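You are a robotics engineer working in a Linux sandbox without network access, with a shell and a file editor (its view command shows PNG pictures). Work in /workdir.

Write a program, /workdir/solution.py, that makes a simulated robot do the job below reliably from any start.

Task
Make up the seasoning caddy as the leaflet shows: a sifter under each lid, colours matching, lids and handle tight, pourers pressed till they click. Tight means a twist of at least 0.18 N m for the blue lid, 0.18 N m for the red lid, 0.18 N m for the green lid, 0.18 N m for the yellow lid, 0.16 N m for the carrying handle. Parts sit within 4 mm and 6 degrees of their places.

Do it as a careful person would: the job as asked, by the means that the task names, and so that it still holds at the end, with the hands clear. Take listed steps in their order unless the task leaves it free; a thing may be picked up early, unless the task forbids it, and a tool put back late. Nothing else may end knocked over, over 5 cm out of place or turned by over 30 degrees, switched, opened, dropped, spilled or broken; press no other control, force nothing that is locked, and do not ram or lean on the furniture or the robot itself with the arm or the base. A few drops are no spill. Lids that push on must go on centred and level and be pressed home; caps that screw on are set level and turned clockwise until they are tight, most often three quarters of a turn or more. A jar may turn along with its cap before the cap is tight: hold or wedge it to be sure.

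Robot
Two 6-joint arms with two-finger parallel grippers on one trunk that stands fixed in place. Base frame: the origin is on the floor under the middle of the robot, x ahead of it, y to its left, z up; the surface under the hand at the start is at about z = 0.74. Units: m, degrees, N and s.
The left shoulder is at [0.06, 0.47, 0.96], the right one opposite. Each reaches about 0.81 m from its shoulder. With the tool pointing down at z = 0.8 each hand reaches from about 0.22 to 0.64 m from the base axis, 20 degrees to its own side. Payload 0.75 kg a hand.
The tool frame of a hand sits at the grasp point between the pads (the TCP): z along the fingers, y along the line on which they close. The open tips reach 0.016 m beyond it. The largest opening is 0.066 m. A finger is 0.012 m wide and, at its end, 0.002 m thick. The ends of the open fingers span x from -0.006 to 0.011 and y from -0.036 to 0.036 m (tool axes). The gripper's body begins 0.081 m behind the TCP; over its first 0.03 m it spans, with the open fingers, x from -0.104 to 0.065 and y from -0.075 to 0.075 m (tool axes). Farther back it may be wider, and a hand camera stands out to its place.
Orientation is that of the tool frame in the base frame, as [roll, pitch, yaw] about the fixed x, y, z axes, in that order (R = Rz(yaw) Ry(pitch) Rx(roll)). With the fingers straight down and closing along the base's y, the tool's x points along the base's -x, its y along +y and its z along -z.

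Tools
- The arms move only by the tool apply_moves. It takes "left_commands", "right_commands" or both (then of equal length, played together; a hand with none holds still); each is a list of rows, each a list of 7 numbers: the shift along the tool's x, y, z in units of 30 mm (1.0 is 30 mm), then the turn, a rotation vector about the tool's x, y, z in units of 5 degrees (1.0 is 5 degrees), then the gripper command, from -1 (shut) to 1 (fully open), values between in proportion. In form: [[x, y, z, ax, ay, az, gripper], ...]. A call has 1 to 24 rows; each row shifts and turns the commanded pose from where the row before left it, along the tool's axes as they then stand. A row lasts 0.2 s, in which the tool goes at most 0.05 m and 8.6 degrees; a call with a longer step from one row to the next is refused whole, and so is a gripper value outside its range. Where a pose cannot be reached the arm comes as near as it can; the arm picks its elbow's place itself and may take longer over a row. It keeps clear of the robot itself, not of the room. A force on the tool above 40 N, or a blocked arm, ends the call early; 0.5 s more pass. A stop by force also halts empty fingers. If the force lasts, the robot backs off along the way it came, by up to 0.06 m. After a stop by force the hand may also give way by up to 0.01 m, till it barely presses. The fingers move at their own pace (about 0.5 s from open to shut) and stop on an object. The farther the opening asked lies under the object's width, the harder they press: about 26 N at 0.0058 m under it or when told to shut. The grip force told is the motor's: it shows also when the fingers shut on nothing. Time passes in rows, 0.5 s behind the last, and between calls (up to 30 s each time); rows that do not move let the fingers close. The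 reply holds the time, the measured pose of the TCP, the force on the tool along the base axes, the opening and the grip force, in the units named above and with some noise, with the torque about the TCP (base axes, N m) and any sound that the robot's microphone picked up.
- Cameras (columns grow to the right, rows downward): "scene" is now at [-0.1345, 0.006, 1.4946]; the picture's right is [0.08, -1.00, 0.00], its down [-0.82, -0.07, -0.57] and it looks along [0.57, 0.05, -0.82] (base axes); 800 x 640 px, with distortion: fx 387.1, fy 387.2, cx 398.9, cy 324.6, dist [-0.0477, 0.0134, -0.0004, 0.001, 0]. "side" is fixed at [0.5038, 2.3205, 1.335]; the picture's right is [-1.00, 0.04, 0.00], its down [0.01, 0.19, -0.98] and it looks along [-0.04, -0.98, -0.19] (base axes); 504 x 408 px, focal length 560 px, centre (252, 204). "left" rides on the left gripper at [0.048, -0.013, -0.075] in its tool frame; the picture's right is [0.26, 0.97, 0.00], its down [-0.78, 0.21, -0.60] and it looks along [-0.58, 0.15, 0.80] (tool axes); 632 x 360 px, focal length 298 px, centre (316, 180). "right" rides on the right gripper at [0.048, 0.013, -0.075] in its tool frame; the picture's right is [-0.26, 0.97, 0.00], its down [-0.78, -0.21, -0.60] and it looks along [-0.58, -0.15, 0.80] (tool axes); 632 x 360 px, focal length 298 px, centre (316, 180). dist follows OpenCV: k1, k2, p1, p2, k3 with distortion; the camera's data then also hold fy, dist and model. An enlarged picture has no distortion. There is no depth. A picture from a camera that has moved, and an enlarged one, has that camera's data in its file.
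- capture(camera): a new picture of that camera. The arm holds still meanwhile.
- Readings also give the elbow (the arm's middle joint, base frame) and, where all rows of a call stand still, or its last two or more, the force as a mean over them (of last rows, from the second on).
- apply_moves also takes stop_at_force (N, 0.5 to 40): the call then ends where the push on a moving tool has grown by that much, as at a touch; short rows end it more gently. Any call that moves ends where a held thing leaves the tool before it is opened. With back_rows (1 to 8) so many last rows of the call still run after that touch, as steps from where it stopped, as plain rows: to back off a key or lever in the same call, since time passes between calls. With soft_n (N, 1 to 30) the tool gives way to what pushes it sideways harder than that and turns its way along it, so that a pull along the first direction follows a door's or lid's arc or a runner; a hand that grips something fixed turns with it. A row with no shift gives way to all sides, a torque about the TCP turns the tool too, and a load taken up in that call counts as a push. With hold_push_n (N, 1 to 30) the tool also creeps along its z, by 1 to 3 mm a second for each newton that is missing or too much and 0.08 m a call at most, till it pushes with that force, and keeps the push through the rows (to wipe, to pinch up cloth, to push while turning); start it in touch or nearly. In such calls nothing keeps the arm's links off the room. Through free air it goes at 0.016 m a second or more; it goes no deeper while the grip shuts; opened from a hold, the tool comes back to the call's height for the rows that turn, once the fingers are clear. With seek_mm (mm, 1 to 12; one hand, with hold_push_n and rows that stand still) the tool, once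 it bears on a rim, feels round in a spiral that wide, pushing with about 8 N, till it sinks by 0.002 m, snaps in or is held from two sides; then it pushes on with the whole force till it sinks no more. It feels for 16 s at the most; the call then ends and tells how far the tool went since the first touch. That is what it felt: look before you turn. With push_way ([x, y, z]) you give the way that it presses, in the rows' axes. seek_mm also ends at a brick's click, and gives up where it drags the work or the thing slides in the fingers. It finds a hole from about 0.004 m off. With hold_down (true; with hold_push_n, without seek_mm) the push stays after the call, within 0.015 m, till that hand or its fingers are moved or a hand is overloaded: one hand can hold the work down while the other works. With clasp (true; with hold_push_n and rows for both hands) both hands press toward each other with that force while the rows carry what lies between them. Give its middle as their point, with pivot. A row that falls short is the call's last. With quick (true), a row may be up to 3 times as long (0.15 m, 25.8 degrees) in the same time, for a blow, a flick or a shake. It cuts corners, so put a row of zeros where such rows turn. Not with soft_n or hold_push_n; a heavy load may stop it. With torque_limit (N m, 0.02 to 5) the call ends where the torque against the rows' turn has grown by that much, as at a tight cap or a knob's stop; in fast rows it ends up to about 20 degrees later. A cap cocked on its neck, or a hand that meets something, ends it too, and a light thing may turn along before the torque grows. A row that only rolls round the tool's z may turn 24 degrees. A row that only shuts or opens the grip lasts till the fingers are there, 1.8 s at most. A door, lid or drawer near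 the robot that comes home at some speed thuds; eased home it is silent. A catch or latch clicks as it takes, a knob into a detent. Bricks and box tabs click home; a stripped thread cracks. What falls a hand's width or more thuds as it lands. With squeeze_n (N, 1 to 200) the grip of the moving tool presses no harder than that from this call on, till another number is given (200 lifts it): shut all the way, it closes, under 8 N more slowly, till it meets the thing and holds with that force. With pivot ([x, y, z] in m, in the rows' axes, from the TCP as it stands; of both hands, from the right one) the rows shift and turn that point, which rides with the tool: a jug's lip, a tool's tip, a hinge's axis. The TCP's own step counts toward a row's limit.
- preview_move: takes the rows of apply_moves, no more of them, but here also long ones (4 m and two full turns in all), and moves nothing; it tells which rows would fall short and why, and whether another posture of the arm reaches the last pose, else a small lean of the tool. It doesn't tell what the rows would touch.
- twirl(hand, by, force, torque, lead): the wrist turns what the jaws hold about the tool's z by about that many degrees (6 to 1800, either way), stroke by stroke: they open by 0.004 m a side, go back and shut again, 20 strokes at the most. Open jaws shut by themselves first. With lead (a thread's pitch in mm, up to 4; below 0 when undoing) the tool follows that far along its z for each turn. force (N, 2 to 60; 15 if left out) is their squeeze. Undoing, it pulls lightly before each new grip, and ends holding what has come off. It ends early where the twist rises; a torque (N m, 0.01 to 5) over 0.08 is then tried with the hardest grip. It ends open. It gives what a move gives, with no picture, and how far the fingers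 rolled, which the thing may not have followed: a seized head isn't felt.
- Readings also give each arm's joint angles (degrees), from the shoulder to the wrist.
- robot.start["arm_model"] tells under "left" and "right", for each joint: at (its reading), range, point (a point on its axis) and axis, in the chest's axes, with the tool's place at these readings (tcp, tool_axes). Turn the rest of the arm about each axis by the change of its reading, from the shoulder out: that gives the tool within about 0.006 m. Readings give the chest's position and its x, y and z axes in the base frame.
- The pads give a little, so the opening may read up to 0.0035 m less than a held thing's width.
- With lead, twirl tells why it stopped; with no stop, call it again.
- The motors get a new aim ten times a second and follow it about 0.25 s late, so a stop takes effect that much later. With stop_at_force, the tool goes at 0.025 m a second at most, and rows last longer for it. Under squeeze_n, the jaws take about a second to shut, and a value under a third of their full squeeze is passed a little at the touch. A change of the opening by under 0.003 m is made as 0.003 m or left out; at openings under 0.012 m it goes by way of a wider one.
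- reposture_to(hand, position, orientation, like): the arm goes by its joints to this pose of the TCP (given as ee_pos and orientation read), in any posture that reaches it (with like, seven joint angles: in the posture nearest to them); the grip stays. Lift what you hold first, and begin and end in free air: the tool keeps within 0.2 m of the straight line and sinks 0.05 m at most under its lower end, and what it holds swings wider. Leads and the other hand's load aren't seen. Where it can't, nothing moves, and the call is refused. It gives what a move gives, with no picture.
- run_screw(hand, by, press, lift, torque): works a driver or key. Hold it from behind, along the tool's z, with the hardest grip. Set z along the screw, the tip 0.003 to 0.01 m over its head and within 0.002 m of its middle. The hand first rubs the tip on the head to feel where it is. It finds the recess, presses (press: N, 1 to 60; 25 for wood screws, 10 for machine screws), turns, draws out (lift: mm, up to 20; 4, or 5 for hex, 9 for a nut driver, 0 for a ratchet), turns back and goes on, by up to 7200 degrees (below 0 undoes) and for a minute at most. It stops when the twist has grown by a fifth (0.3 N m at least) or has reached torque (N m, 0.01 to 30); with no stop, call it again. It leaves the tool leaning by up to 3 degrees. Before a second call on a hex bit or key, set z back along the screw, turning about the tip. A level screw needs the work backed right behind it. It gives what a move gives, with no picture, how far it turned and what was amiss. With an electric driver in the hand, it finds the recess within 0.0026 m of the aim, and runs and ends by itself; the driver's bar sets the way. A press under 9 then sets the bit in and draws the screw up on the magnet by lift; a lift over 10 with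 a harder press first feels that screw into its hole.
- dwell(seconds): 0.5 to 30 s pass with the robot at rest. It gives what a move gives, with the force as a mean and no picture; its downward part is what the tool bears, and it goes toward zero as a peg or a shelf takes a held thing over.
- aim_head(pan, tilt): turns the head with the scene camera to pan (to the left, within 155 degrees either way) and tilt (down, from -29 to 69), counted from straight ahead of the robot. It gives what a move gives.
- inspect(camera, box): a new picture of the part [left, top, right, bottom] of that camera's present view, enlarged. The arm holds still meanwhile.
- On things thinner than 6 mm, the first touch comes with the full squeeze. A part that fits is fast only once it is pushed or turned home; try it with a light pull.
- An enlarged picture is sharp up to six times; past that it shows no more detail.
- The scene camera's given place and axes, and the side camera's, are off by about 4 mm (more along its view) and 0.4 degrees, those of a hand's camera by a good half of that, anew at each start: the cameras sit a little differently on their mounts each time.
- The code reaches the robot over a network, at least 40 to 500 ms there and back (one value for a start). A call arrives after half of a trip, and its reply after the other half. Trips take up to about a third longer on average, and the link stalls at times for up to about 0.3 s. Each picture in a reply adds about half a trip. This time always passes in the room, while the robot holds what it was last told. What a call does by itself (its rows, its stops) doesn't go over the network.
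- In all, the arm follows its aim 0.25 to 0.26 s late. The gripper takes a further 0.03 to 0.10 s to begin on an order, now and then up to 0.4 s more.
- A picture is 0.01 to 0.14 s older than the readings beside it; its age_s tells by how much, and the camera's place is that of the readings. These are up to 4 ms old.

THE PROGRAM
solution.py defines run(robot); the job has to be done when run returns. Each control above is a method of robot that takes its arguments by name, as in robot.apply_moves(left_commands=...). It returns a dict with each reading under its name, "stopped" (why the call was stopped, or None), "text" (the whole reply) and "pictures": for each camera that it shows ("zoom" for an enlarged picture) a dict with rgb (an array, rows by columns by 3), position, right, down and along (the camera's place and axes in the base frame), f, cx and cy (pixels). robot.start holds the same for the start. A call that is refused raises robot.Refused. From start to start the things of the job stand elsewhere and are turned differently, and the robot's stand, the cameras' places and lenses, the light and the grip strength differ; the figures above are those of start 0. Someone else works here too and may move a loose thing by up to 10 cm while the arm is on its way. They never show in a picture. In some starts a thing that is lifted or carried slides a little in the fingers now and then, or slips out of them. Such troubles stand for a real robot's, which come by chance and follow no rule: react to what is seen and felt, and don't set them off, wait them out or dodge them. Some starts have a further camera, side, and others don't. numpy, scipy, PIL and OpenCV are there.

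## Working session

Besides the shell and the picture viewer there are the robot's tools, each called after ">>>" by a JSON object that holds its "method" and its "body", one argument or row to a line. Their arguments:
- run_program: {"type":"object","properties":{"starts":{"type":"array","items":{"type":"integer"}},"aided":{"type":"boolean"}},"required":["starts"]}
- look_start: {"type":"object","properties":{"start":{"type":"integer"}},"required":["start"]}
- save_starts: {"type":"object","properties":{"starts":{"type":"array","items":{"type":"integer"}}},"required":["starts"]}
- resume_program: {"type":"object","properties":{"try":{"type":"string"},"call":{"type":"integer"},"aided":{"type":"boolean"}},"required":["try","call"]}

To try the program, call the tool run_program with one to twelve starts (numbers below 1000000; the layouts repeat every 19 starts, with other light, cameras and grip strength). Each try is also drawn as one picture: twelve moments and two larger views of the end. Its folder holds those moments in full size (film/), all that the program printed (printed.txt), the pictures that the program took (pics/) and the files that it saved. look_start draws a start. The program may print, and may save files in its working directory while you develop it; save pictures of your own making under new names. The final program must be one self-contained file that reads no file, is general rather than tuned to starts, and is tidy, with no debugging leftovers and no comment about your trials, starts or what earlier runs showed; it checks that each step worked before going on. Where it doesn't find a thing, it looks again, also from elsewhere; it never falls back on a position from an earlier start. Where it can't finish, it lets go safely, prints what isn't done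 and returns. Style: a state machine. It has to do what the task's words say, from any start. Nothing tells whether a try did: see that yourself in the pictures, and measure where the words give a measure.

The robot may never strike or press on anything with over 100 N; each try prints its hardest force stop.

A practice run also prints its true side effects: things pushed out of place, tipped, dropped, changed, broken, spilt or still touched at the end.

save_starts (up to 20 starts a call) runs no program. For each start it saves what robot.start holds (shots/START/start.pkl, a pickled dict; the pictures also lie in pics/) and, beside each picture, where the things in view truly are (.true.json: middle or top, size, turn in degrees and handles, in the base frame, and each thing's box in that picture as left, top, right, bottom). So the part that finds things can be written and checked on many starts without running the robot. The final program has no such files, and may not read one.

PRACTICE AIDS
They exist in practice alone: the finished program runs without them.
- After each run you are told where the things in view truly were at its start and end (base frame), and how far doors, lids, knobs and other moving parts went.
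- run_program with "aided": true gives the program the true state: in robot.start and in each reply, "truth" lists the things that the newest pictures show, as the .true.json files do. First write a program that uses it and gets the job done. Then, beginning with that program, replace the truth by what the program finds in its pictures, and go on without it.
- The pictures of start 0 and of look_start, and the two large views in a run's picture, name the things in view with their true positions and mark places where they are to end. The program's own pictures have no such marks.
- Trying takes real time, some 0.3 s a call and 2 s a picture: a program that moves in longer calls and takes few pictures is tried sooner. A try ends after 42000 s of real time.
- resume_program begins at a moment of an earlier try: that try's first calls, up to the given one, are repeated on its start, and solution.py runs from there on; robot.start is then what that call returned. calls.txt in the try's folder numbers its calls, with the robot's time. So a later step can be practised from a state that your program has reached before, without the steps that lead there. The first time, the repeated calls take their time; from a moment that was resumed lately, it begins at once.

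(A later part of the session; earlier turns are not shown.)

```bash
cd /workdir && cat src/30_view* src/40_caddy*
```

```text
# ---------------------------------------------------------------- pictures

class View:
    """A picture with its camera's place p and axes R (right, down, along)."""

    def __init__(self, picture, pose=None, gain=(1, 1, 1)):
        self.raw = np.asarray(picture["rgb"])
        self.rgb = self.raw.astype(np.float32) * np.float32(gain)
        self.size = np.array(self.raw.shape[1::-1])
        self.focal = np.array([picture["f"], picture.get("fy", picture["f"])], float)
        self.centre = np.array([picture["cx"], picture["cy"]], float) - 0.5
        self.dist = picture.get("dist")
        u, _, vt = np.linalg.svd(np.array([picture["right"], picture["down"], picture["along"]], float).T)
        self.p, self.R = pose or (np.array(picture["position"], float), u @ vt)
        self.hidden = np.zeros(self.raw.shape[:2], np.float32)

    def moved(self, x, about):
        """The same picture, its camera turned by x[:3] about a point and shifted by x[3:]."""
        view, turn = copy.copy(self), rot(x[:3])
        view.p, view.R = about + turn @ (self.p - about) + x[3:], turn @ self.R
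        return view

    def project(self, points):
        d = (np.asarray(points, float) - self.p) @ self.R
        n = d[..., :2] / np.maximum(d[..., 2:], 1e-3)
        if self.dist is not None:
            k1, k2, p1, p2, k3 = self.dist
            x, y = n[..., 0], n[..., 1]
            r2 = np.minimum(x * x + y * y, 4.0)
            g = 1 + r2 * (k1 + r2 * (k2 + r2 * k3))
            n = np.stack([x * g + 2 * p1 * x * y + p2 * (r2 + 2 * x * x),
                          y * g + 2 * p2 * x * y + p1 * (r2 + 2 * y * y)], -1)
        return n * self.focal + self.centre

    def ray(self, pixels):
        n = (np.asarray(pixels, float) - self.centre) / self.focal
        if self.dist is not None:
            n = cv2.undistortPoints(n.reshape(-1, 1, 2), np.eye(3), np.array(self.dist, float)).reshape(n.shape)
        return np.concatenate([n, np.ones_like(n[..., :1])], -1) @ self.R.T

    def on_level(self, pixels, z):
        """The points at height z that these pixels show."""
        d = self.ray(pixels)
        return self.p + d * ((z - self.p[2]) / d[..., 2])[..., None]

    def scale(self, point):
        """Pixels to the metre at this point."""
        return self.focal[0] / max((point - self.p) @ self.R[:, 2], 0.02)

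    def shows(self, pixels, margin=2):
        inside = np.all((pixels > margin) & (pixels < self.size - 1 - margin), -1)
        return inside & (sample(self.hidden, pixels) < 0.01)

    def without(self, parts):
        """The same view with these parts, and what lies behind them, marked as unseen."""
        view = copy.copy(self)
        view.hidden = self.hidden.copy()
        for part in parts:
            part.hide_in(view)
        return view

    def hide(self, points, grow=0):
        """Marks what lies behind the convex hull of these points as unseen."""
        points = points[(points - self.p) @ self.R[:, 2] > 0.01]
        if len(points) < 3:
            return
        pixels = np.clip(self.project(points), -5000, 5000).astype(np.int32)
        hull = cv2.convexHull(pixels)
        cv2.fillConvexPoly(self.hidden, hull, 1.0)
        if grow:
            cv2.polylines(self.hidden, [hull], True, 1.0, 2 * int(grow) + 1)


def sample(image, pixels):
    """The image's values at these pixels, interpolated."""
    pixels = np.asarray(pixels, np.float32)
    shape = pixels.shape[:-1]
    count = int(np.prod(shape))
    flat = np.zeros((-(-max(count, 1) // 1024) * 1024, 2), np.float32)
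    flat[:count] = pixels.reshape(-1, 2)
    out = cv2.remap(image, flat.reshape(-1, 1024, 2), None, cv2.INTER_LINEAR, borderMode=cv2.BORDER_REPLICATE)
    return out.reshape(len(flat), -1)[:count].reshape(shape + image.shape[2:])


def blur(image, sigma):
    return cv2.GaussianBlur(image, (0, 0), sigma)


def chroma(rgb):
    """Colour apart from brightness: red against green, and yellow against blue."""
    r, g, b = np.moveaxis(np.asarray(rgb, np.float32), -1, 0)
    total = r + g + b + 30
    return np.stack([(r - g) / total, (0.5 * (r + g) - b) / total], -1)


def level_grid(low, high, z, cell):
    """Points of a level rectangle, x down its rows and y along them."""
    x, y = np.meshgrid(np.arange(low[0], high[0], cell), np.arange(low[1], high[1], cell), indexing="ij")
    return np.stack([x, y, np.full_like(x, z)], -1)


def edge_normals(view, points, inward, along):
    """Unit steps in the picture across edges that run along `along`, to the side of inward."""
    start = view.project(points)
    normal = unit(view.project(points + 1e-4 * along) - start)[:, ::-1] * [1, -1]
    return normal * np.where(np.sum((view.project(points + 1e-4 * inward) - start) * normal, 1) < 0, -1, 1)[:, None]


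def trace(view, points, inward, along, reach, colour):
    """Looks for an edge across each point, within reach pixels.

    The edges run along `along`, and inward points to the side that has this colour.
    Returns the pixels found, the edges' normals, which points found an edge and which were in sight.
    """
    start, normal = view.project(points), edge_normals(view, points, inward, along)
    tangent = normal[:, ::-1] * [1, -1]
    steps = np.arange(-np.ceil(reach) - 3, np.ceil(reach) + 3.01, 0.5)
    grid = start[:, None] + normal[:, None] * steps[:, None]
    colours = sum(sample(view.rgb, grid + k * tangent[:, None]) for k in (-1.5, -0.5, 0.5, 1.5)) / 4
    colours = cv2.GaussianBlur(colours, (7, 1), 1.2, sigmaY=0.01)
    slope = norm(colours[:, 6:-4] - colours[:, 4:-6])
    steps = steps[5:-5]
    score = slope * np.exp(-0.5 * (steps / reach) ** 2) * outline_rating(colour, colours[:, 10:], colours[:, :-10])
    score[:, [0, -1]] = 0
    score[:, 1:-1] *= (slope[:, 1:-1] >= slope[:, 2:]) & (slope[:, 1:-1] >= slope[:, :-2])
    rows, best = np.arange(len(points)), np.clip(score.argmax(1), 1, len(steps) - 2)
    a, b, c = (slope[rows, best + k] for k in (-1, 0, 1))
    shift = np.clip(0.25 * (a - c) / np.minimum(a - 2 * b + c, -1e-6), -0.25, 0.25)
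    found = start + normal * (steps[best] + shift)[:, None]
    seen = view.shows(start) & view.shows(found + 2 * normal) & view.shows(found - 2 * normal)
    return found, normal, seen & (score[rows, best] > 2.5), seen


def misfit(view, points, found, normal):
    """How many pixels each point lies off the edge that was found for it."""
    return np.sum((view.project(points) - found) * normal, 1)


# ---------------------------------------------------------------- colours and outlines

# Each paint with the faintest tint and the leeway in hue, in degrees, that are taken for it.
Paint = namedtuple("Paint", "rgb faintest leeway")
PAINT = {"blue": Paint((55, 95, 170), 0.06, 26), "red": Paint((180, 55, 50), 0.08, 15),
         "green": Paint((70, 135, 75), 0.04, 40), "yellow": Paint((210, 175, 55), 0.09, 13),
         "orange": Paint((200, 110, 45), 0.11, 13), "wood": Paint((160, 125, 75), 0.06, 13)}
BAMBOO = np.array([165.0, 143.0, 111.0])
ROOM_GREY = np.array([112.0, 115.0, 118.0])
# The contrast that is put down for an edge out of sight.
UNSEEN = 0.25


def likeness(rgb, colour):
    """How much these pixels look like a colour, from 0 to 1."""
    tint, light = chroma(rgb), np.mean(rgb, -1)
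    if colour != "bamboo" and colour not in PAINT:
        grey = np.clip((0.1 - norm(tint)) / 0.04, 0, 1)
        return np.float32(grey * np.clip((95 - light) / 30, 0, 1) if colour == "black" else grey)
    own = chroma(BAMBOO if colour == "bamboo" else PAINT[colour].rgb)
    along, across = tint @ unit(own), tint @ unit(own[::-1] * [1, -1])
    if colour == "bamboo":
        # In the shade the wood's tint grows stronger.
        off = along - norm(own)
        return np.float32(np.exp(-0.5 * np.hypot(off / np.where(off > 0, 0.06, 0.04), across / 0.035) ** 3))
    strength = np.clip(along / PAINT[colour].faintest - 1, 0, 1)
    return np.float32(strength * np.exp(-0.5 * (np.arctan2(across, along) / (PAINT[colour].leeway * DEG)) ** 4))


def outline_rating(colour, inner, outer):
    """How well the colours on both sides of an edge suit the outline of a piece of this colour."""
    own = likeness(inner, colour)
    if colour in PAINT:
        return own * (1.15 - likeness(outer, colour))
    if colour == "white":
        return own * (np.min(inner, -1) > np.min(outer, -1))
    if colour == "black":
        return own * (np.mean(inner, -1) < np.mean(outer, -1))
    if colour == "steel":
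        return 0.6 + 0.4 * own
    if colour == "cream":
        yellower = np.clip((chroma(inner) - chroma(outer))[..., 1] / 0.02, 0, 1)
        return own * (yellower + (np.mean(inner, -1) > np.mean(outer, -1))) / 2
    return own


class Outlined:
    """A thing that is made out by its edges.

    Its edges(eye) lists what an eye sees of them, as (points, way into the piece, way along the edge, colour).
    """

    def trace(self, view, reach):
        """Its edge points that a view shows, with the pixels and normals found, and how many were in sight."""
        results, seen = [(np.zeros((0, 3)), np.zeros((0, 2)), np.zeros((0, 2)))], 0
        for points, inward, along, colour in self.edges(view.p):
            found, normal, good, in_sight = trace(view, points, inward, along, reach, colour)
            results.append((points[good], found[good], normal[good]))
            seen += in_sight.sum()
        return (*(np.concatenate(column) for column in zip(*results)), seen)

    def in_sight(self, view):
        """How many of its edge points lie where a view could show them."""
        return sum(view.shows(view.project(group[0])).sum() for group in self.edges(view.p))

    def plainness(self, view):
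        """How plainly a view shows its outline just where it is (0 to 1)."""
        return self.contrast(view, np.zeros((1, 3)), min(0.0015, 2.5 / view.scale(self.p)))[0]

    def clarity(self, view):
        """Like plainness, but for just those of its edges that are in sight."""
        count = sum(len(group[0]) for group in self.edges(view.p))
        return UNSEEN + (self.plainness(view) - UNSEEN) * count / (self.in_sight(view) + 8)

    def match(self, view):
        """How surely a view shows it just here (0 to 1): by its plainness, and by the share of edges found in place."""
        slack = max(1.2, 0.0007 * view.scale(self.p))
        points, found, normal, seen = self.trace(view, slack + 1)
        return (self.plainness(view) + np.sum(np.abs(misfit(view, points, found, normal)) < slack) / (seen + 8)) / 2

    def evidence(self, view):
        """How many more of its edges a view bears out than would match by chance."""
        return (self.match(view) - 0.55) * self.in_sight(view)

    def contrast(self, view, shifts, width, stride=1):
        """How plainly a view shows its outline, this wide, with the thing moved by each of these shifts (0 to 1)."""
        total, count = np.zeros(len(shifts)), 0
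        for *group, colour in self.edges(view.p):
            points, inward, along = (column[::stride] for column in group)
            pixels = view.project(points + shifts[:, None])
            across = max(1.5, width * view.scale(points[0])) * edge_normals(view, points, inward, along)
            inner, outer = (sample(view.rgb, pixels + way * across) for way in (1, -1))
            plain = np.minimum(norm(inner - outer) / 35, 1) * np.minimum(outline_rating(colour, inner, outer), 1)
            total += np.where(view.shows(pixels), plain, UNSEEN).sum(1)
            count += len(points)
        return total / max(count, 1)


def search(view, poses, reach, step, stride=1, plane=np.eye(3)):
    """The best match in a view among these poses of a thing, and its contrast.

    Each pose is shifted within reach along the first two axes of plane.
    """
    reach = np.broadcast_to(reach, 2)
    shifts = level_grid(-reach, reach + 1e-6, 0, step).reshape(-1, 3) @ plane.T
    scores = np.array([pose.contrast(view, shifts, 0.8 * step, stride) for pose in poses])
    k, j = np.unravel_index(scores.argmax(), scores.shape)
    return poses[k].shifted(shifts[j]), scores[k, j]


# ---------------------------------------------------------------- the caddy and its surroundings

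TOP = 0.765
WELL_DEPTH = 0.013
WELLS = {"blue": (-0.108, -0.038, 0.0242), "red": (-0.036, -0.038, 0.0242), "green": (0.036, -0.038, 0.0242),
         "yellow": (0.108, -0.038, 0.0242), "black": (-0.108, 0.038, 0.0232), "orange": (0.108, 0.038, 0.0232),
         "steel": (0.05, 0.04, 0.0162)}
SITES = {name: well[:2] for name, well in WELLS.items()} | {"stud": (-0.012, 0.030)}
TRAY_FLOOR, RIM = 0.744, 0.003
LEAFLET_SLOPE = rot_y(30 * DEG) @ UP


def straight_edge(start, end, inward, step):
    """Points along an edge short of its ends, each with the way inward and the way along."""
    start, end = np.array(start, float), np.array(end, float)
    shares = np.linspace(0, 1, int(norm(end - start) / step) + 1)[1:-1]
    return [(start + s * (end - start), inward, unit(end - start)) for s in shares]


def rectangle_edges(half, step):
    corners = np.array([[1, 1, 0], [-1, 1, 0], [-1, -1, 0], [1, -1, 0]]) * [*half, 0]
    return [row for a, b in zip(corners, np.roll(corners, -1, 0)) for row in straight_edge(a, b, unit(-a - b), step)]


class Board(Outlined):
    """A flat-sided thing on the table: its place, at its own height LEVEL, and its turn."""

    def __init__(self, x, y, yaw):
        self.state = np.array([x, y, yaw], float)
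        self.p, self.yaw, self.R = np.array([x, y, self.LEVEL]), yaw, rot_z(yaw)

    def at(self, x, y, z=0.0):
        return self.p + self.R @ [x, y, z]

    def place(self, points):
        return self.p + points @ self.R.T

    def local(self, points):
        return (points - self.p) @ self.R

    def shifted(self, shift):
        return type(self)(*(self.p + shift)[:2], self.yaw)

    def outside(self, points):
        """How far points lie outside its rectangle, seen from above."""
        return np.max(np.abs(self.local(points)[..., :2]) - self.HALF, -1)

    def edges(self, eye):
        points, inward, along = np.array(self.EDGES).transpose(1, 0, 2) @ self.R.T
        return [(self.p + points, inward, along, self.COLOUR)]


class Caddy(Board):
    LEVEL, HALF, COLOUR = TOP, np.array([0.15, 0.075]), "bamboo"
    EDGES = rectangle_edges(HALF, 0.005) + [(r * out + [x, y, 0], out, np.cross(out, UP)) for x, y, r in WELLS.values()
                                            for out in heading(np.arange(0, 360, 10) * DEG)]

    def site(self, name, height=0.0):
        """The point over a well or the stud at this height above the wells' floors."""
        return self.at(*SITES[name], height - WELL_DEPTH)

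    def colour(self, view):
        """The colour of its wood in the raw picture."""
        points, inward = self.edges(view.p)[0][:2]
        pixels = view.project(points + 0.005 * inward)
        return np.median(sample(view.raw, pixels[view.shows(pixels)]), 0)


class Tray(Board):
    LEVEL, HALF, COLOUR = 0.751, np.array([0.14, 0.13]), "cream"
    # Its near side shows down to the foot of the wall.
    EDGES = [(point - 0.007 * UP * (inward[0] > 0.5), inward, along) for point, inward, along in rectangle_edges(HALF, 0.014)]


class Leaflet(Board):
    """The leaflet's stand, placed by the middle of its foot."""
    LEVEL, COLOUR, WIDTH, LENGTH = TABLE, "white", 0.42, 0.297
    EDGES = straight_edge((0, -WIDTH / 2, 0.002), (0, WIDTH / 2, 0.002), LEAFLET_SLOPE, 0.02)
    for y in (-WIDTH / 2, WIDTH / 2):
        EDGES += straight_edge((0, y, 0), LENGTH * LEAFLET_SLOPE + (0, y, 0), (0, -np.sign(y), 0), 0.02)


class TableEdge(Board):
    LEVEL, COLOUR = TABLE, "white"
    EDGES = straight_edge((0, -0.4, 0), (0, 0.4, 0), (1, 0, 0), 0.015)


def search_caddy(view, around, reach, yaws):
    """The pose at which the caddy's pattern best matches the wood in a view, and how well (0 to 1)."""
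    cell, half = 0.004, 44
    span = reach + half * cell
    grid = level_grid(around[:2] - span, around[:2] + span, TOP, cell)
    pixels = view.project(grid)
    smooth = blur(view.rgb, max(0.7, 0.3 * cell * view.scale(at_height(around, TOP))))
    image = np.float32((2 * likeness(sample(smooth, pixels), "bamboo") - 1) * view.shows(pixels))
    offsets = level_grid([-half * cell] * 2, [(half + 0.5) * cell] * 2, 0, cell)
    best = (-1.0, None)
    for yaw in yaws:
        local = (offsets @ rot_z(yaw))[..., :2]
        outside = np.max(np.abs(local) - Caddy.HALF, -1)
        in_well = np.any([norm(local - [x, y]) < r for x, y, r in WELLS.values()], 0)
        pattern = np.float32(np.where(in_well, -1.0, np.where(outside < 0, 1.0, -0.5 * (outside < 0.02))))
        scores = cv2.matchTemplate(image, pattern, cv2.TM_CCORR) / np.abs(pattern).sum()
        i, j = np.unravel_index(scores.argmax(), scores.shape)
        if scores[i, j] > best[0]:
            best = (scores[i, j], Caddy(*grid[i + half, j + half, :2], yaw))
    return best[1], best[0]


def fit_board(view, board, reaches=(0.004, 0.002, 0.001)):
    """Fits a board's pose to its edges in a view. Returns it, and the share of its edges in sight that fit."""
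    for reach in reaches:
        pixels = max(2.0, reach * view.scale(board.p))
        points, found, normal, seen = board.trace(view, pixels)
        local, start, kind = board.local(points), board.state, type(board)

        def residual(x):
            return misfit(view, kind(*x).place(local), found, normal), (x - start) / [0.01, 0.01, 0.1]
        board = kind(*gauss_newton(residual, start, 2, max(0.5, pixels / 5))[0])
    fitting = np.abs(residual(board.state)[0]) < max(1.2, 0.0012 * view.scale(board.p))
    return board, fitting.sum() / max(seen, len(board.EDGES) / 7)


def register(view, caddy, reaches=(0.008, 0.006, 0.004, 0.002, 0.001, 0.001)):
    """Moves a view's camera till it sees the caddy where that stands. Returns it, its edges and their share."""
    first = view
    x = np.zeros(6)
    for reach in reaches:
        pixels = max(2.0, reach * view.scale(caddy.p))
        points, found, normal, seen = caddy.trace(view, pixels)

        def residual(x):
            return misfit(first.moved(x, caddy.p), points, found, normal), x / ([0.1] * 3 + [0.03] * 3)
        x = gauss_newton(residual, x, 2, max(0.4, pixels / 6))[0]
        view = first.moved(x, caddy.p)
    good = np.abs(residual(x)[0]) < 0.9
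    return view, (points[good], found[good], normal[good]), good.sum() / max(seen, 60)
```

```bash
cd /workdir && cat src/50_hand* src/55_world*
```

```text
# ---------------------------------------------------------------- hands

def box(xs, ys, zs, step=0.012):
    """Points that fill the faces of a box."""
    axes = [np.linspace(a, b, int(np.ceil((b - a) / step)) + 1) for a, b in (xs, ys, zs)]
    points = np.array(list(itertools.product(*axes)))
    return points[np.any((points == points.min(0)) | (points == points.max(0)), 1)]


TIP = 0.016
FINGER_X = 0.0025
# A finger's sections from its tip up: height over the tip, half its width, and where its two faces lie.
FINGER = np.array([[0.0, 0.0052, 0.0, 0.002], [0.052, 0.0215, 0.0045, 0.019], [0.063, 0.031, 0.0055, 0.023],
                   [0.095, 0.024, 0.008, 0.023]])
BODY = np.vstack([box((-0.024, 0.024), (-0.076, 0.076), (-0.104, -0.077)),
                  box((-0.035, 0.03), (-0.032, 0.032), (-0.23, -0.104)),
                  box((-0.037, 0.027), (-0.024, 0.024), (-0.014, 0.014)) @ rot_y(-27 * DEG) + [-0.072, 0, -0.126],
                  box((0.024, 0.066), (-0.026, 0.026), (-0.097, -0.071))])


def finger_points(opening, side):
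    """Points on the edges and faces of one finger, in the tool frame."""
    heights = np.r_[np.arange(0, 0.03, 0.003), np.arange(0.03, FINGER[-1, 0], 0.008)]
    half, *faces = (np.interp(heights, FINGER[:, 0], FINGER[:, k]) for k in (1, 2, 3))
    return np.vstack([np.stack([FINGER_X + x * half, side * (opening / 2 + face), TIP - heights], 1)
                      for x in (-1, 0, 1) for face in faces])


@functools.cache
def fingers(opening):
    return np.vstack([finger_points(opening, 1), finger_points(opening, -1)])


class Hand(Arm):
    """An arm with its camera."""

    def __init__(self, robot, name):
        super().__init__(robot, name)
        self.gain = None
        self.sightings = []
        self.held = self.grasp = None
        self.mishaps = []
        self.picture_offset = self.pose_in(robot.start["pictures"][name])[0] - chain(self.q)[0]
        self.rest = self.solve(np.array([0.22, -0.66 * self.side, 1.05]), hand_axes(-50 * DEG * self.side))

    def body(self, q):
        """Points on the gripper's body and under the forearm, at these joint readings."""
        p, R = self.pose(q)
        joints = self.shoulder + chain(q)[2]
        return np.vstack([p + BODY @ R.T, np.linspace(joints[2], p - TOOL * R[:, 2], 20) - 0.05 * UP])

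    def points(self, q, opening):
        """Points on the whole hand and on what it holds."""
        p, R = self.pose(q)
        load = self.held.rings(0.012).reshape(-1, 3) if self.held else np.zeros((0, 3))
        return np.vstack([self.body(q), p + np.vstack([fingers(opening), load]) @ R.T])

    # -- camera

    def pose_in(self, picture):
        """The tool's pose from the shoulder, as the motors told it when the picture was taken."""
        view = View(picture)
        R = view.R @ self.lens_axes.T
        return view.p - R @ self.lens - self.shoulder, R

    def look(self):
        picture = self.robot.capture(camera=self.name)["pictures"][self.name]
        p, R = self.pose_in(picture)
        q = inverse(p - self.picture_offset, R, self.q)
        self.q = self.q if q is None else q
        if self.gain is None:
            self.gain = ROOM_GREY / np.percentile(picture["rgb"].reshape(-1, 3), 60, axis=0)
        view = View(picture, self.camera(), self.gain)
        self.hide_fingers(view)
        return view

    def hide_fingers(self, view):
        p, R = self.pose()
        for side in (1, -1):
            points = finger_points(self.width + 0.002, side)
            view.hide(p + points[points[:, 2] > -0.03] @ R.T, 2)
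            view.hide(p + points[(points[:, 2] < -0.02) & (points[:, 2] > -0.06)] @ R.T, 2)

    def hide_in(self, view):
        p, R = self.pose()
        self.hide_fingers(view)
        view.hide(p + BODY[BODY[:, 2] > -0.15] @ R.T, 4)

    def frames(self, q, point):
        """Whether a point lies well inside the camera's picture at these joint readings."""
        place, axes = self.camera(q)
        ray = (point - place) @ axes
        return bool(np.all(np.abs(ray[:2]) < ray[2] * np.array([0.8, 0.45])))

    def sighting_poses(self, caddy, count):
        """Joint readings from which the camera sees the caddy, as unlike one another as can be."""
        random = np.random.default_rng(0)
        corners = caddy.place(np.array([[x, y, 0] for x in (-0.11, 0.11) for y in (-0.05, 0.05)]))
        lens, axes = self.mount()
        body = BODY[::7]
        toward = bearing(caddy.p - self.shoulder)
        options = []
        for _ in range(6000):
            way, tilt, roll = random.uniform([-1.5, -10 * DEG, -1.6], [1.5, 35 * DEG, 1.6])
            R = hand_axes(toward + way, tilt) @ rot_z(roll)
            sight = unit((R @ axes) @ [*random.uniform([-0.35, -0.25], [0.35, 0.1]), 1])
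            p = caddy.p - random.uniform(0.24, 0.42) * sight - R @ lens
            points = p + body @ R.T
            if p[2] < 0.92 or p[2] > 1.08 or p[0] < 0.25 or points[:, 0].max() > caddy.p[0] + 0.08:
                continue
            q = self.solve(p, R, margin=8 * DEG)
            if q is not None and abs(q[3]) < 60 * DEG:
                def rays(c):
                    place, turn = self.camera(q, c)
                    return (unit(corners - place) @ turn).ravel()
                c = self.calibration
                options.append((q, np.stack([rays(c + step) - rays(c) for step in np.diag(CALIBRATION_SPREAD)], 1)))
                if len(options) == 120:
                    break
        info, chosen = 1e-6 * np.eye(len(CALIBRATION_SPREAD)), []
        for _ in range(min(count, len(options))):
            q, J = options.pop(int(np.argmax([np.linalg.slogdet(info + J.T @ J)[1] for _, J in options])))
            info += J.T @ J
            chosen.append(q)
        tour = [self.q]
        while chosen:
            tour.append(chosen.pop(int(np.argmin([np.abs(q - tour[-1]).max() for q in chosen]))))
        return tour[1:]

    def sight(self, caddy):
        """Adds a view of the caddy, whose place is known, to the calibration. False if it is not made out."""
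        view = self.look()
        for _ in range(1 if self.sightings else 2):
            seen, _ = search_caddy(view, caddy.p, 0.08, caddy.yaw + np.arange(-12, 13, 2) * DEG)
            if not self.sightings:
                self.gain = BAMBOO / seen.colour(view)
                view.rgb = view.raw * np.float32(self.gain)
        view = view.moved(np.r_[0, 0, caddy.yaw - seen.yaw, caddy.p - seen.p], seen.p)
        view, edges, share = register(view, caddy)
        if share < 0.6 or len(edges[0]) < 120:
            return False
        self.sightings.append((self.q, view, edges))
        self.refit()
        return True

    def calibrate(self, caddy):
        """Looks at the caddy, whose place is known, from several poses, and goes back to rest."""
        self.sightings = []
        for q in self.sighting_poses(caddy, 8):
            self.swing(q)
            self.sight(caddy)
        self.swing(self.rest)
        if len(self.sightings) < 6 or self.refit() > 0.6:
            raise Trouble(f"the {self.name} hand's views of the caddy do not agree")
        self.gain = BAMBOO / np.median([caddy.colour(view) for _, view, _ in self.sightings], 0)
        self.sightings = []

    def refit(self):
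        """Fits the calibration to all sightings. Returns the scatter that is left, in pixels."""
        def residual(c):
            data = []
            for q, view, edges in self.sightings:
                view.p, view.R = self.camera(q, c)
                data.append(misfit(view, *edges))
            return np.concatenate(data), 3 * c / CALIBRATION_SPREAD
        self.calibration = gauss_newton(residual, self.calibration, 3)[0]
        return residual(self.calibration)[0].std()

    # -- moves

    def run(self, qs, **options):
        """Follows these joint readings to their end."""
        if qs is None:
            raise Trouble(f"the {self.name} hand cannot reach")
        stopped = qs and self.follow(qs, **options)
        if stopped:
            raise Trouble(f"the {self.name} hand was stopped: {stopped}")

    def move(self, p, R=None, step=0.03, **options):
        qs = self.line(p, R, step)
        self.run(qs and [self.sparing_waist(q, self.working_point(self.pose(q))) for q in qs], **options)

    def settle(self, p, R):
        """Moves to a pose near by, and again while the joints come to rest too far from it."""
        for slack in (1.0, 1.2, 1.5, 2.0, 2.0):
            self.move(p, R, step=0.012)
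            off = self.working_point(self.pose()) - self.working_point((p, R))
            if norm(off[:2]) < 0.0008 * slack and abs(off[2]) < 0.0015 * slack:
                break

    def working_point(self, pose):
        return self.carried(pose).p if self.held else pose[0]

    def parked(self):
        return np.abs(self.q - self.rest).max() < 5 * DEG

    def rise(self, height):
        """Goes straight up by this height, or as much of it as the arm reaches."""
        for share in (1.0, 0.75, 0.5, 0.25):
            qs = self.line(self.pose()[0] + share * height * UP)
            if qs:
                return self.run(qs)

    def ease(self):
        """Stops pushing and twisting, where it stands."""
        self.follow([self.q], free=False)

    def close_on(self, width, **options):
        """Shuts the fingers, and checks that they have met something of this width."""
        self.grip(0.0, **options)
        if not width - 0.0045 < self.width < width + 0.002:
            raise Trouble(f"the {self.name} hand's fingers stopped at {1000 * self.width:.1f} mm, not {1000 * width:.1f}")

    def release(self, opening):
        self.held = None
        self.grip(opening)

    def twist(self):
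        """The clockwise torque that the wrist's roll puts on an upright axis, the joint's friction included."""
        axis = self.pose()[1][:, 2]
        return self.torque @ axis / axis[2]

    def stroke(self, run, cap, push, limit):
        """Goes back to the first of a run of stances, grips a cap, turns it through them and lets go.

        With a limit, it turns by some 20 degrees at a time, till the twist has twice been over that.
        Returns how often it was.
        """
        grasp = run[0].grasp
        qs = self.path([(grasp_point(cap, grasp, stance.R), stance.R) for stance in run], run[0].q)
        self.run(qs and qs[:np.argmin(norm(qs - self.q))][::-1])
        self.settle(*self.pose(qs[0]))
        self.close_on(width_at(cap, grasp.height))
        over = 0
        for rows in np.array_split(qs[1:], max(1, round(swept(run) / (20 * DEG))) if limit else 1):
            self.run(list(rows), force=-push * UP, free=False)
            over += bool(limit and self.twist() > limit)
            if over == 2:
                break
        self.ease()
        self.release(run[0].opening)
        return over

    def withdraw(self):
        """Stops pushing, lets go of all but a part that it carries, and rises."""
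        self.ease()
        if not self.held and self.opening < self.width + 0.002:
            self.grip(min(self.width + 0.012, OPEN))
        self.rise(0.05 if self.held else 0.08)

    # -- what it holds

    def take(self, part, grasp):
        """Closes the fingers on a part; they draw it to the middle between them."""
        self.close_on(width_at(part, grasp.height))
        held = part.into(*self.pose())
        self.held = held.posed(held.at(grasp.height) * [1, 0, 1], held.axis * [1, 0, 1], grasp.height)
        self.grasp = grasp

    def carried(self, pose=None):
        """The held part, where it is with the tool at this pose."""
        return self.held.out_of(*(pose or self.pose()))

    def has_load(self):
        return self.width > width_at(self.held, self.grasp.height) - 0.008

    def check_load(self):
        if not self.has_load():
            raise Trouble(f"the {self.held} has left the {self.name} hand")

    def see_load(self, view):
        """Finds out from a view how the held part now lies in the fingers. False if it has slid or turned in them."""
        self.check_load()
        (p, R), last, height = self.pose(), self.carried(), self.grasp.height
        across = np.cross(last.axis, R[:, 1])
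        # A part that hangs straight down slides along its axis; one that was picked up lying, any way.
        spread = np.array([0.004, 0.003, 4 * DEG] if last.kind in LYING else [0.004, 0.0012, 2 * DEG])
        lean = R * [DEG, spread[2] - DEG, DEG]

        def toll(shifts, turn):
            """How much plainer the part must show for such a slide to be believed."""
            off = np.hypot(np.hypot(shifts @ last.axis / spread[0], shifts @ across / spread[1]), turn / spread[2])
            return 0.02 * off + 0.08 * np.clip(off - 0.4, 0, 0.6)

        shifts = level_grid((-0.018, -0.009), (0.0091, 0.0091), 0, 0.0015).reshape(-1, 3) @ [last.axis, across, 0 * UP]
        turns = np.arange(-24, 25, 3) * DEG
        poses = [last.turned(rot(turn * R[:, 1]), height) for turn in turns]
        scores = np.array([pose.contrast(view, shifts, 0.0012, 2) - toll(shifts, turn) for pose, turn in zip(poses, turns)])
        starts = [last]
        for _ in range(4):
            k, j = np.unravel_index(scores.argmax(), scores.shape)
            starts.append(poses[k].shifted(shifts[j]))
            scores[np.ix_(np.abs(turns - turns[k]) < 4 * DEG, norm(shifts - shifts[j]) < 0.003)] = -1
        fits = [fit_part([view], start, R * [0.0015, 0.0007, 0.0015], lean, (0.002, 0.001, 0.001))[0] for start in starts]
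        part = max(fits, key=lambda fit: fit.clarity(view) - toll(fit.at(height) - last.at(height),
                                                                  angle_between(fit.axis, last.axis)))
        if part.clarity(view) < FAINT:
            raise Trouble(f"the {self.held} is not made out in the {self.name} hand")
        self.held = part.into(p, R)
        return norm(part.at(height) - last.at(height)) < 0.004 and angle_between(part.axis, last.axis) < 4 * DEG

    def placing(self, foot, near, axis=UP):
        """The tool pose nearest to the axes `near` that puts the held part's foot there, along this axis."""
        R = between(near @ self.held.axis, axis) @ near
        return foot - R @ self.held.p, R


# ---------------------------------------------------------------- the table as last seen

SPICES = ("blue", "red", "green", "yellow")
SAUCES = ("black", "orange")
# Each part with its site on the caddy, in the leaflet's order.
ASSEMBLY = ([(Part("jar", c), c) for c in SPICES] + [(Part("sifter", "white"), c) for c in SPICES]
            + [(Part("lid", c), c) for c in SPICES] + [(Part("cruet", c), c) for c in SAUCES]
            + [(Part("pourer", c), c) for c in SAUCES] + [(Part("holder", "steel"), "steel"), (Part("handle", "wood"), "stud")])
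# The height of a part's foot over the wells' floors where it enters its seat, where it rests in it, and where it is home.
Seat = namedtuple("Seat", "entry rest home")
SEATS = {
    "jar": Seat(WELL_DEPTH, 0.0, 0.0),
    "cruet": Seat(WELL_DEPTH, 0.0, 0.0),
    "holder": Seat(WELL_DEPTH, 0.0, 0.0),
    "sifter": Seat(0.070, 0.064, 0.064),
    "lid": Seat(0.074, 0.060, 0.0536),
    "pourer": Seat(0.104, 0.0965, 0.0956),
    "handle": Seat(0.030, 0.020, 0.015),
}
SLEEVE = (0.097, 0.069)
# The plate that the arms stand on.
PLATE_FRONT, PLATE_TOP = 0.19, 0.836


def step_name(part, site):
    return f"sifter on the {site} jar" if part.kind == "sifter" else str(part)


class World:
    """What stands on the table: the boards, the loose parts, and the parts on the caddy."""

    def __init__(self, caddy):
        self.caddy = caddy
        self.leaflet = self.edge = None
        self.trays = {}
        self.loose = []
        self.fitted = {}

    @property
    def missing(self):
        """The parts whose place is not known."""
        wanted, found = (Counter((part.kind, part.colour) for part in parts)
                         for parts in ([part for part, _ in ASSEMBLY], self.parts()))
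        return [Part(*key) for key in (wanted - found).elements()]

    def fit(self, part, site):
        self.fitted[part.kind, site] = part.into(self.caddy.p, self.caddy.R)

    def on_caddy(self, kind, site):
        return self.fitted[kind, site].out_of(self.caddy.p, self.caddy.R)

    def stack(self, site):
        """The parts at a site, from the lowest up."""
        return [self.on_caddy(kind, at) for kind, at in self.fitted if at == site]

    def align(self, site, point):
        """Notes that the parts at a site stand on the upright line through a point."""
        for part in self.stack(site):
            self.fit(part.posed(at_height(point, part.p[2])), site)

    def seat(self, part, site, height):
        """A part upright over its seat, with its foot at this height over the wells' floors."""
        point, under = self.caddy.site(site, height), [other for other in self.stack(site) if other.kind != part.kind]
        return part.posed(at_height(under[0].p, point[2]) if under else point)

    def sleeve(self):
        return Part("sleeve", "steel", at_height(self.trays["right"].at(*SLEEVE), TRAY_FLOOR))

    def parts(self):
        return self.loose + [self.on_caddy(*key) for key in self.fitted]

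    def before(self, part, eye):
        """The parts beside this one that lie nearer to an eye."""
        return [other for other in self.parts()
                if norm((other.middle - part.middle)[:2]) > 0.015 and norm(other.middle - eye) < norm(part.middle - eye)]

    def floor(self, points):
        """The points of the table, a tray or the caddy's top that lie straight under these."""
        points = np.array(points, float)
        points[..., 2] = TABLE
        for board, z in [*((tray, TRAY_FLOOR) for tray in self.trays.values()), (self.caddy, TOP)]:
            points[board.outside(points) < 0, 2] = z
        return points

    def floor_round(self, point, reach):
        return self.floor(level_grid(point[:2] - reach, point[:2] + reach, TABLE, 0.003).reshape(-1, 3))


class Relief:
    """The heights of all that stands on the table, on a grid; and the stances found among them so far."""

    CELL, LOW = 0.002, np.array([0.0, -0.9])
    GRID = level_grid(LOW, (1.0, 0.9), TABLE, CELL)

    def __init__(self, world, without=(), caddy=True):
        heights = np.where(self.GRID[..., 0] < PLATE_FRONT, PLATE_TOP, TABLE).astype(np.float32)
        self.trays = list(world.trays.values())
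        for tray in self.trays:
            outside = tray.outside(self.GRID)
            heights[outside < 0] = Tray.LEVEL
            heights[outside < -RIM - 0.001] = TRAY_FLOOR
        behind, aside = np.moveaxis(world.leaflet.local(self.GRID)[..., :2], -1, 0)
        slope = np.minimum((behind + 0.006) / LEAFLET_SLOPE[0], Leaflet.LENGTH) * LEAFLET_SLOPE[2]
        heights = np.maximum(heights, np.float32(TABLE + slope * (np.abs(aside) < Leaflet.WIDTH / 2 + 0.005)))
        parts = [world.sleeve()] + [part for part in world.loose if part not in without]
        if caddy:
            heights[world.caddy.outside(self.GRID) < 0] = TOP
            parts += [world.on_caddy(*key) for key in world.fitted if key not in without]
            parts.append(Part("stud", "steel", world.caddy.site("stud", WELL_DEPTH)))
        slices = [np.vstack(pair) for part in parts for pair in itertools.pairwise(part.rings(0.006, 24))]
        layer = np.zeros_like(heights)
        for points in sorted(slices, key=lambda points: points[:, 2].max()):
            hull = cv2.convexHull(np.int32(np.rint((points[:, 1::-1] - self.LOW[::-1]) / self.CELL)))
            cv2.fillConvexPoly(layer, hull, points[:, 2].max())
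        self.grown = {0: np.maximum(heights, layer)}
        self.stances = {}

    def cells(self, points):
        index = np.rint((points[..., :2] - self.LOW) / self.CELL).astype(int)
        return tuple(np.clip(index[..., k], 0, self.GRID.shape[k] - 1) for k in (0, 1))

    def under(self, points, margin):
        """The height of the tallest thing within a margin of each point, seen from above."""
        size = round(margin / self.CELL)
        if size not in self.grown:
            y, x = np.ogrid[-size:size + 1, -size:size + 1]
            self.grown[size] = cv2.dilate(self.grown[0], np.uint8(x * x + y * y <= size * size + 1))
        return self.grown[size][self.cells(points)]

    def clears(self, points, margin, above=0.001):
        return bool(np.all(points[..., 2] > self.under(points, margin) + above))

    def past_rim(self, point, points):
        """How far the low ones among these points reach past the middle of a tray's rim, seen from a point."""
        low = points[points[:, 2] < Tray.LEVEL + 0.002]
        return max(np.max((tray.outside(low) + RIM / 2) * -np.sign(tray.outside(point)), initial=-1.0) for tray in self.trays)

    def bare_room(self, height):
        """For each cell, how far off the nearest thing higher than this is; below zero inside one."""
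        bare = np.uint8(self.grown[0] <= height)
        return self.CELL * (cv2.distanceTransform(bare, cv2.DIST_L2, 5) - cv2.distanceTransform(1 - bare, cv2.DIST_L2, 5))
```

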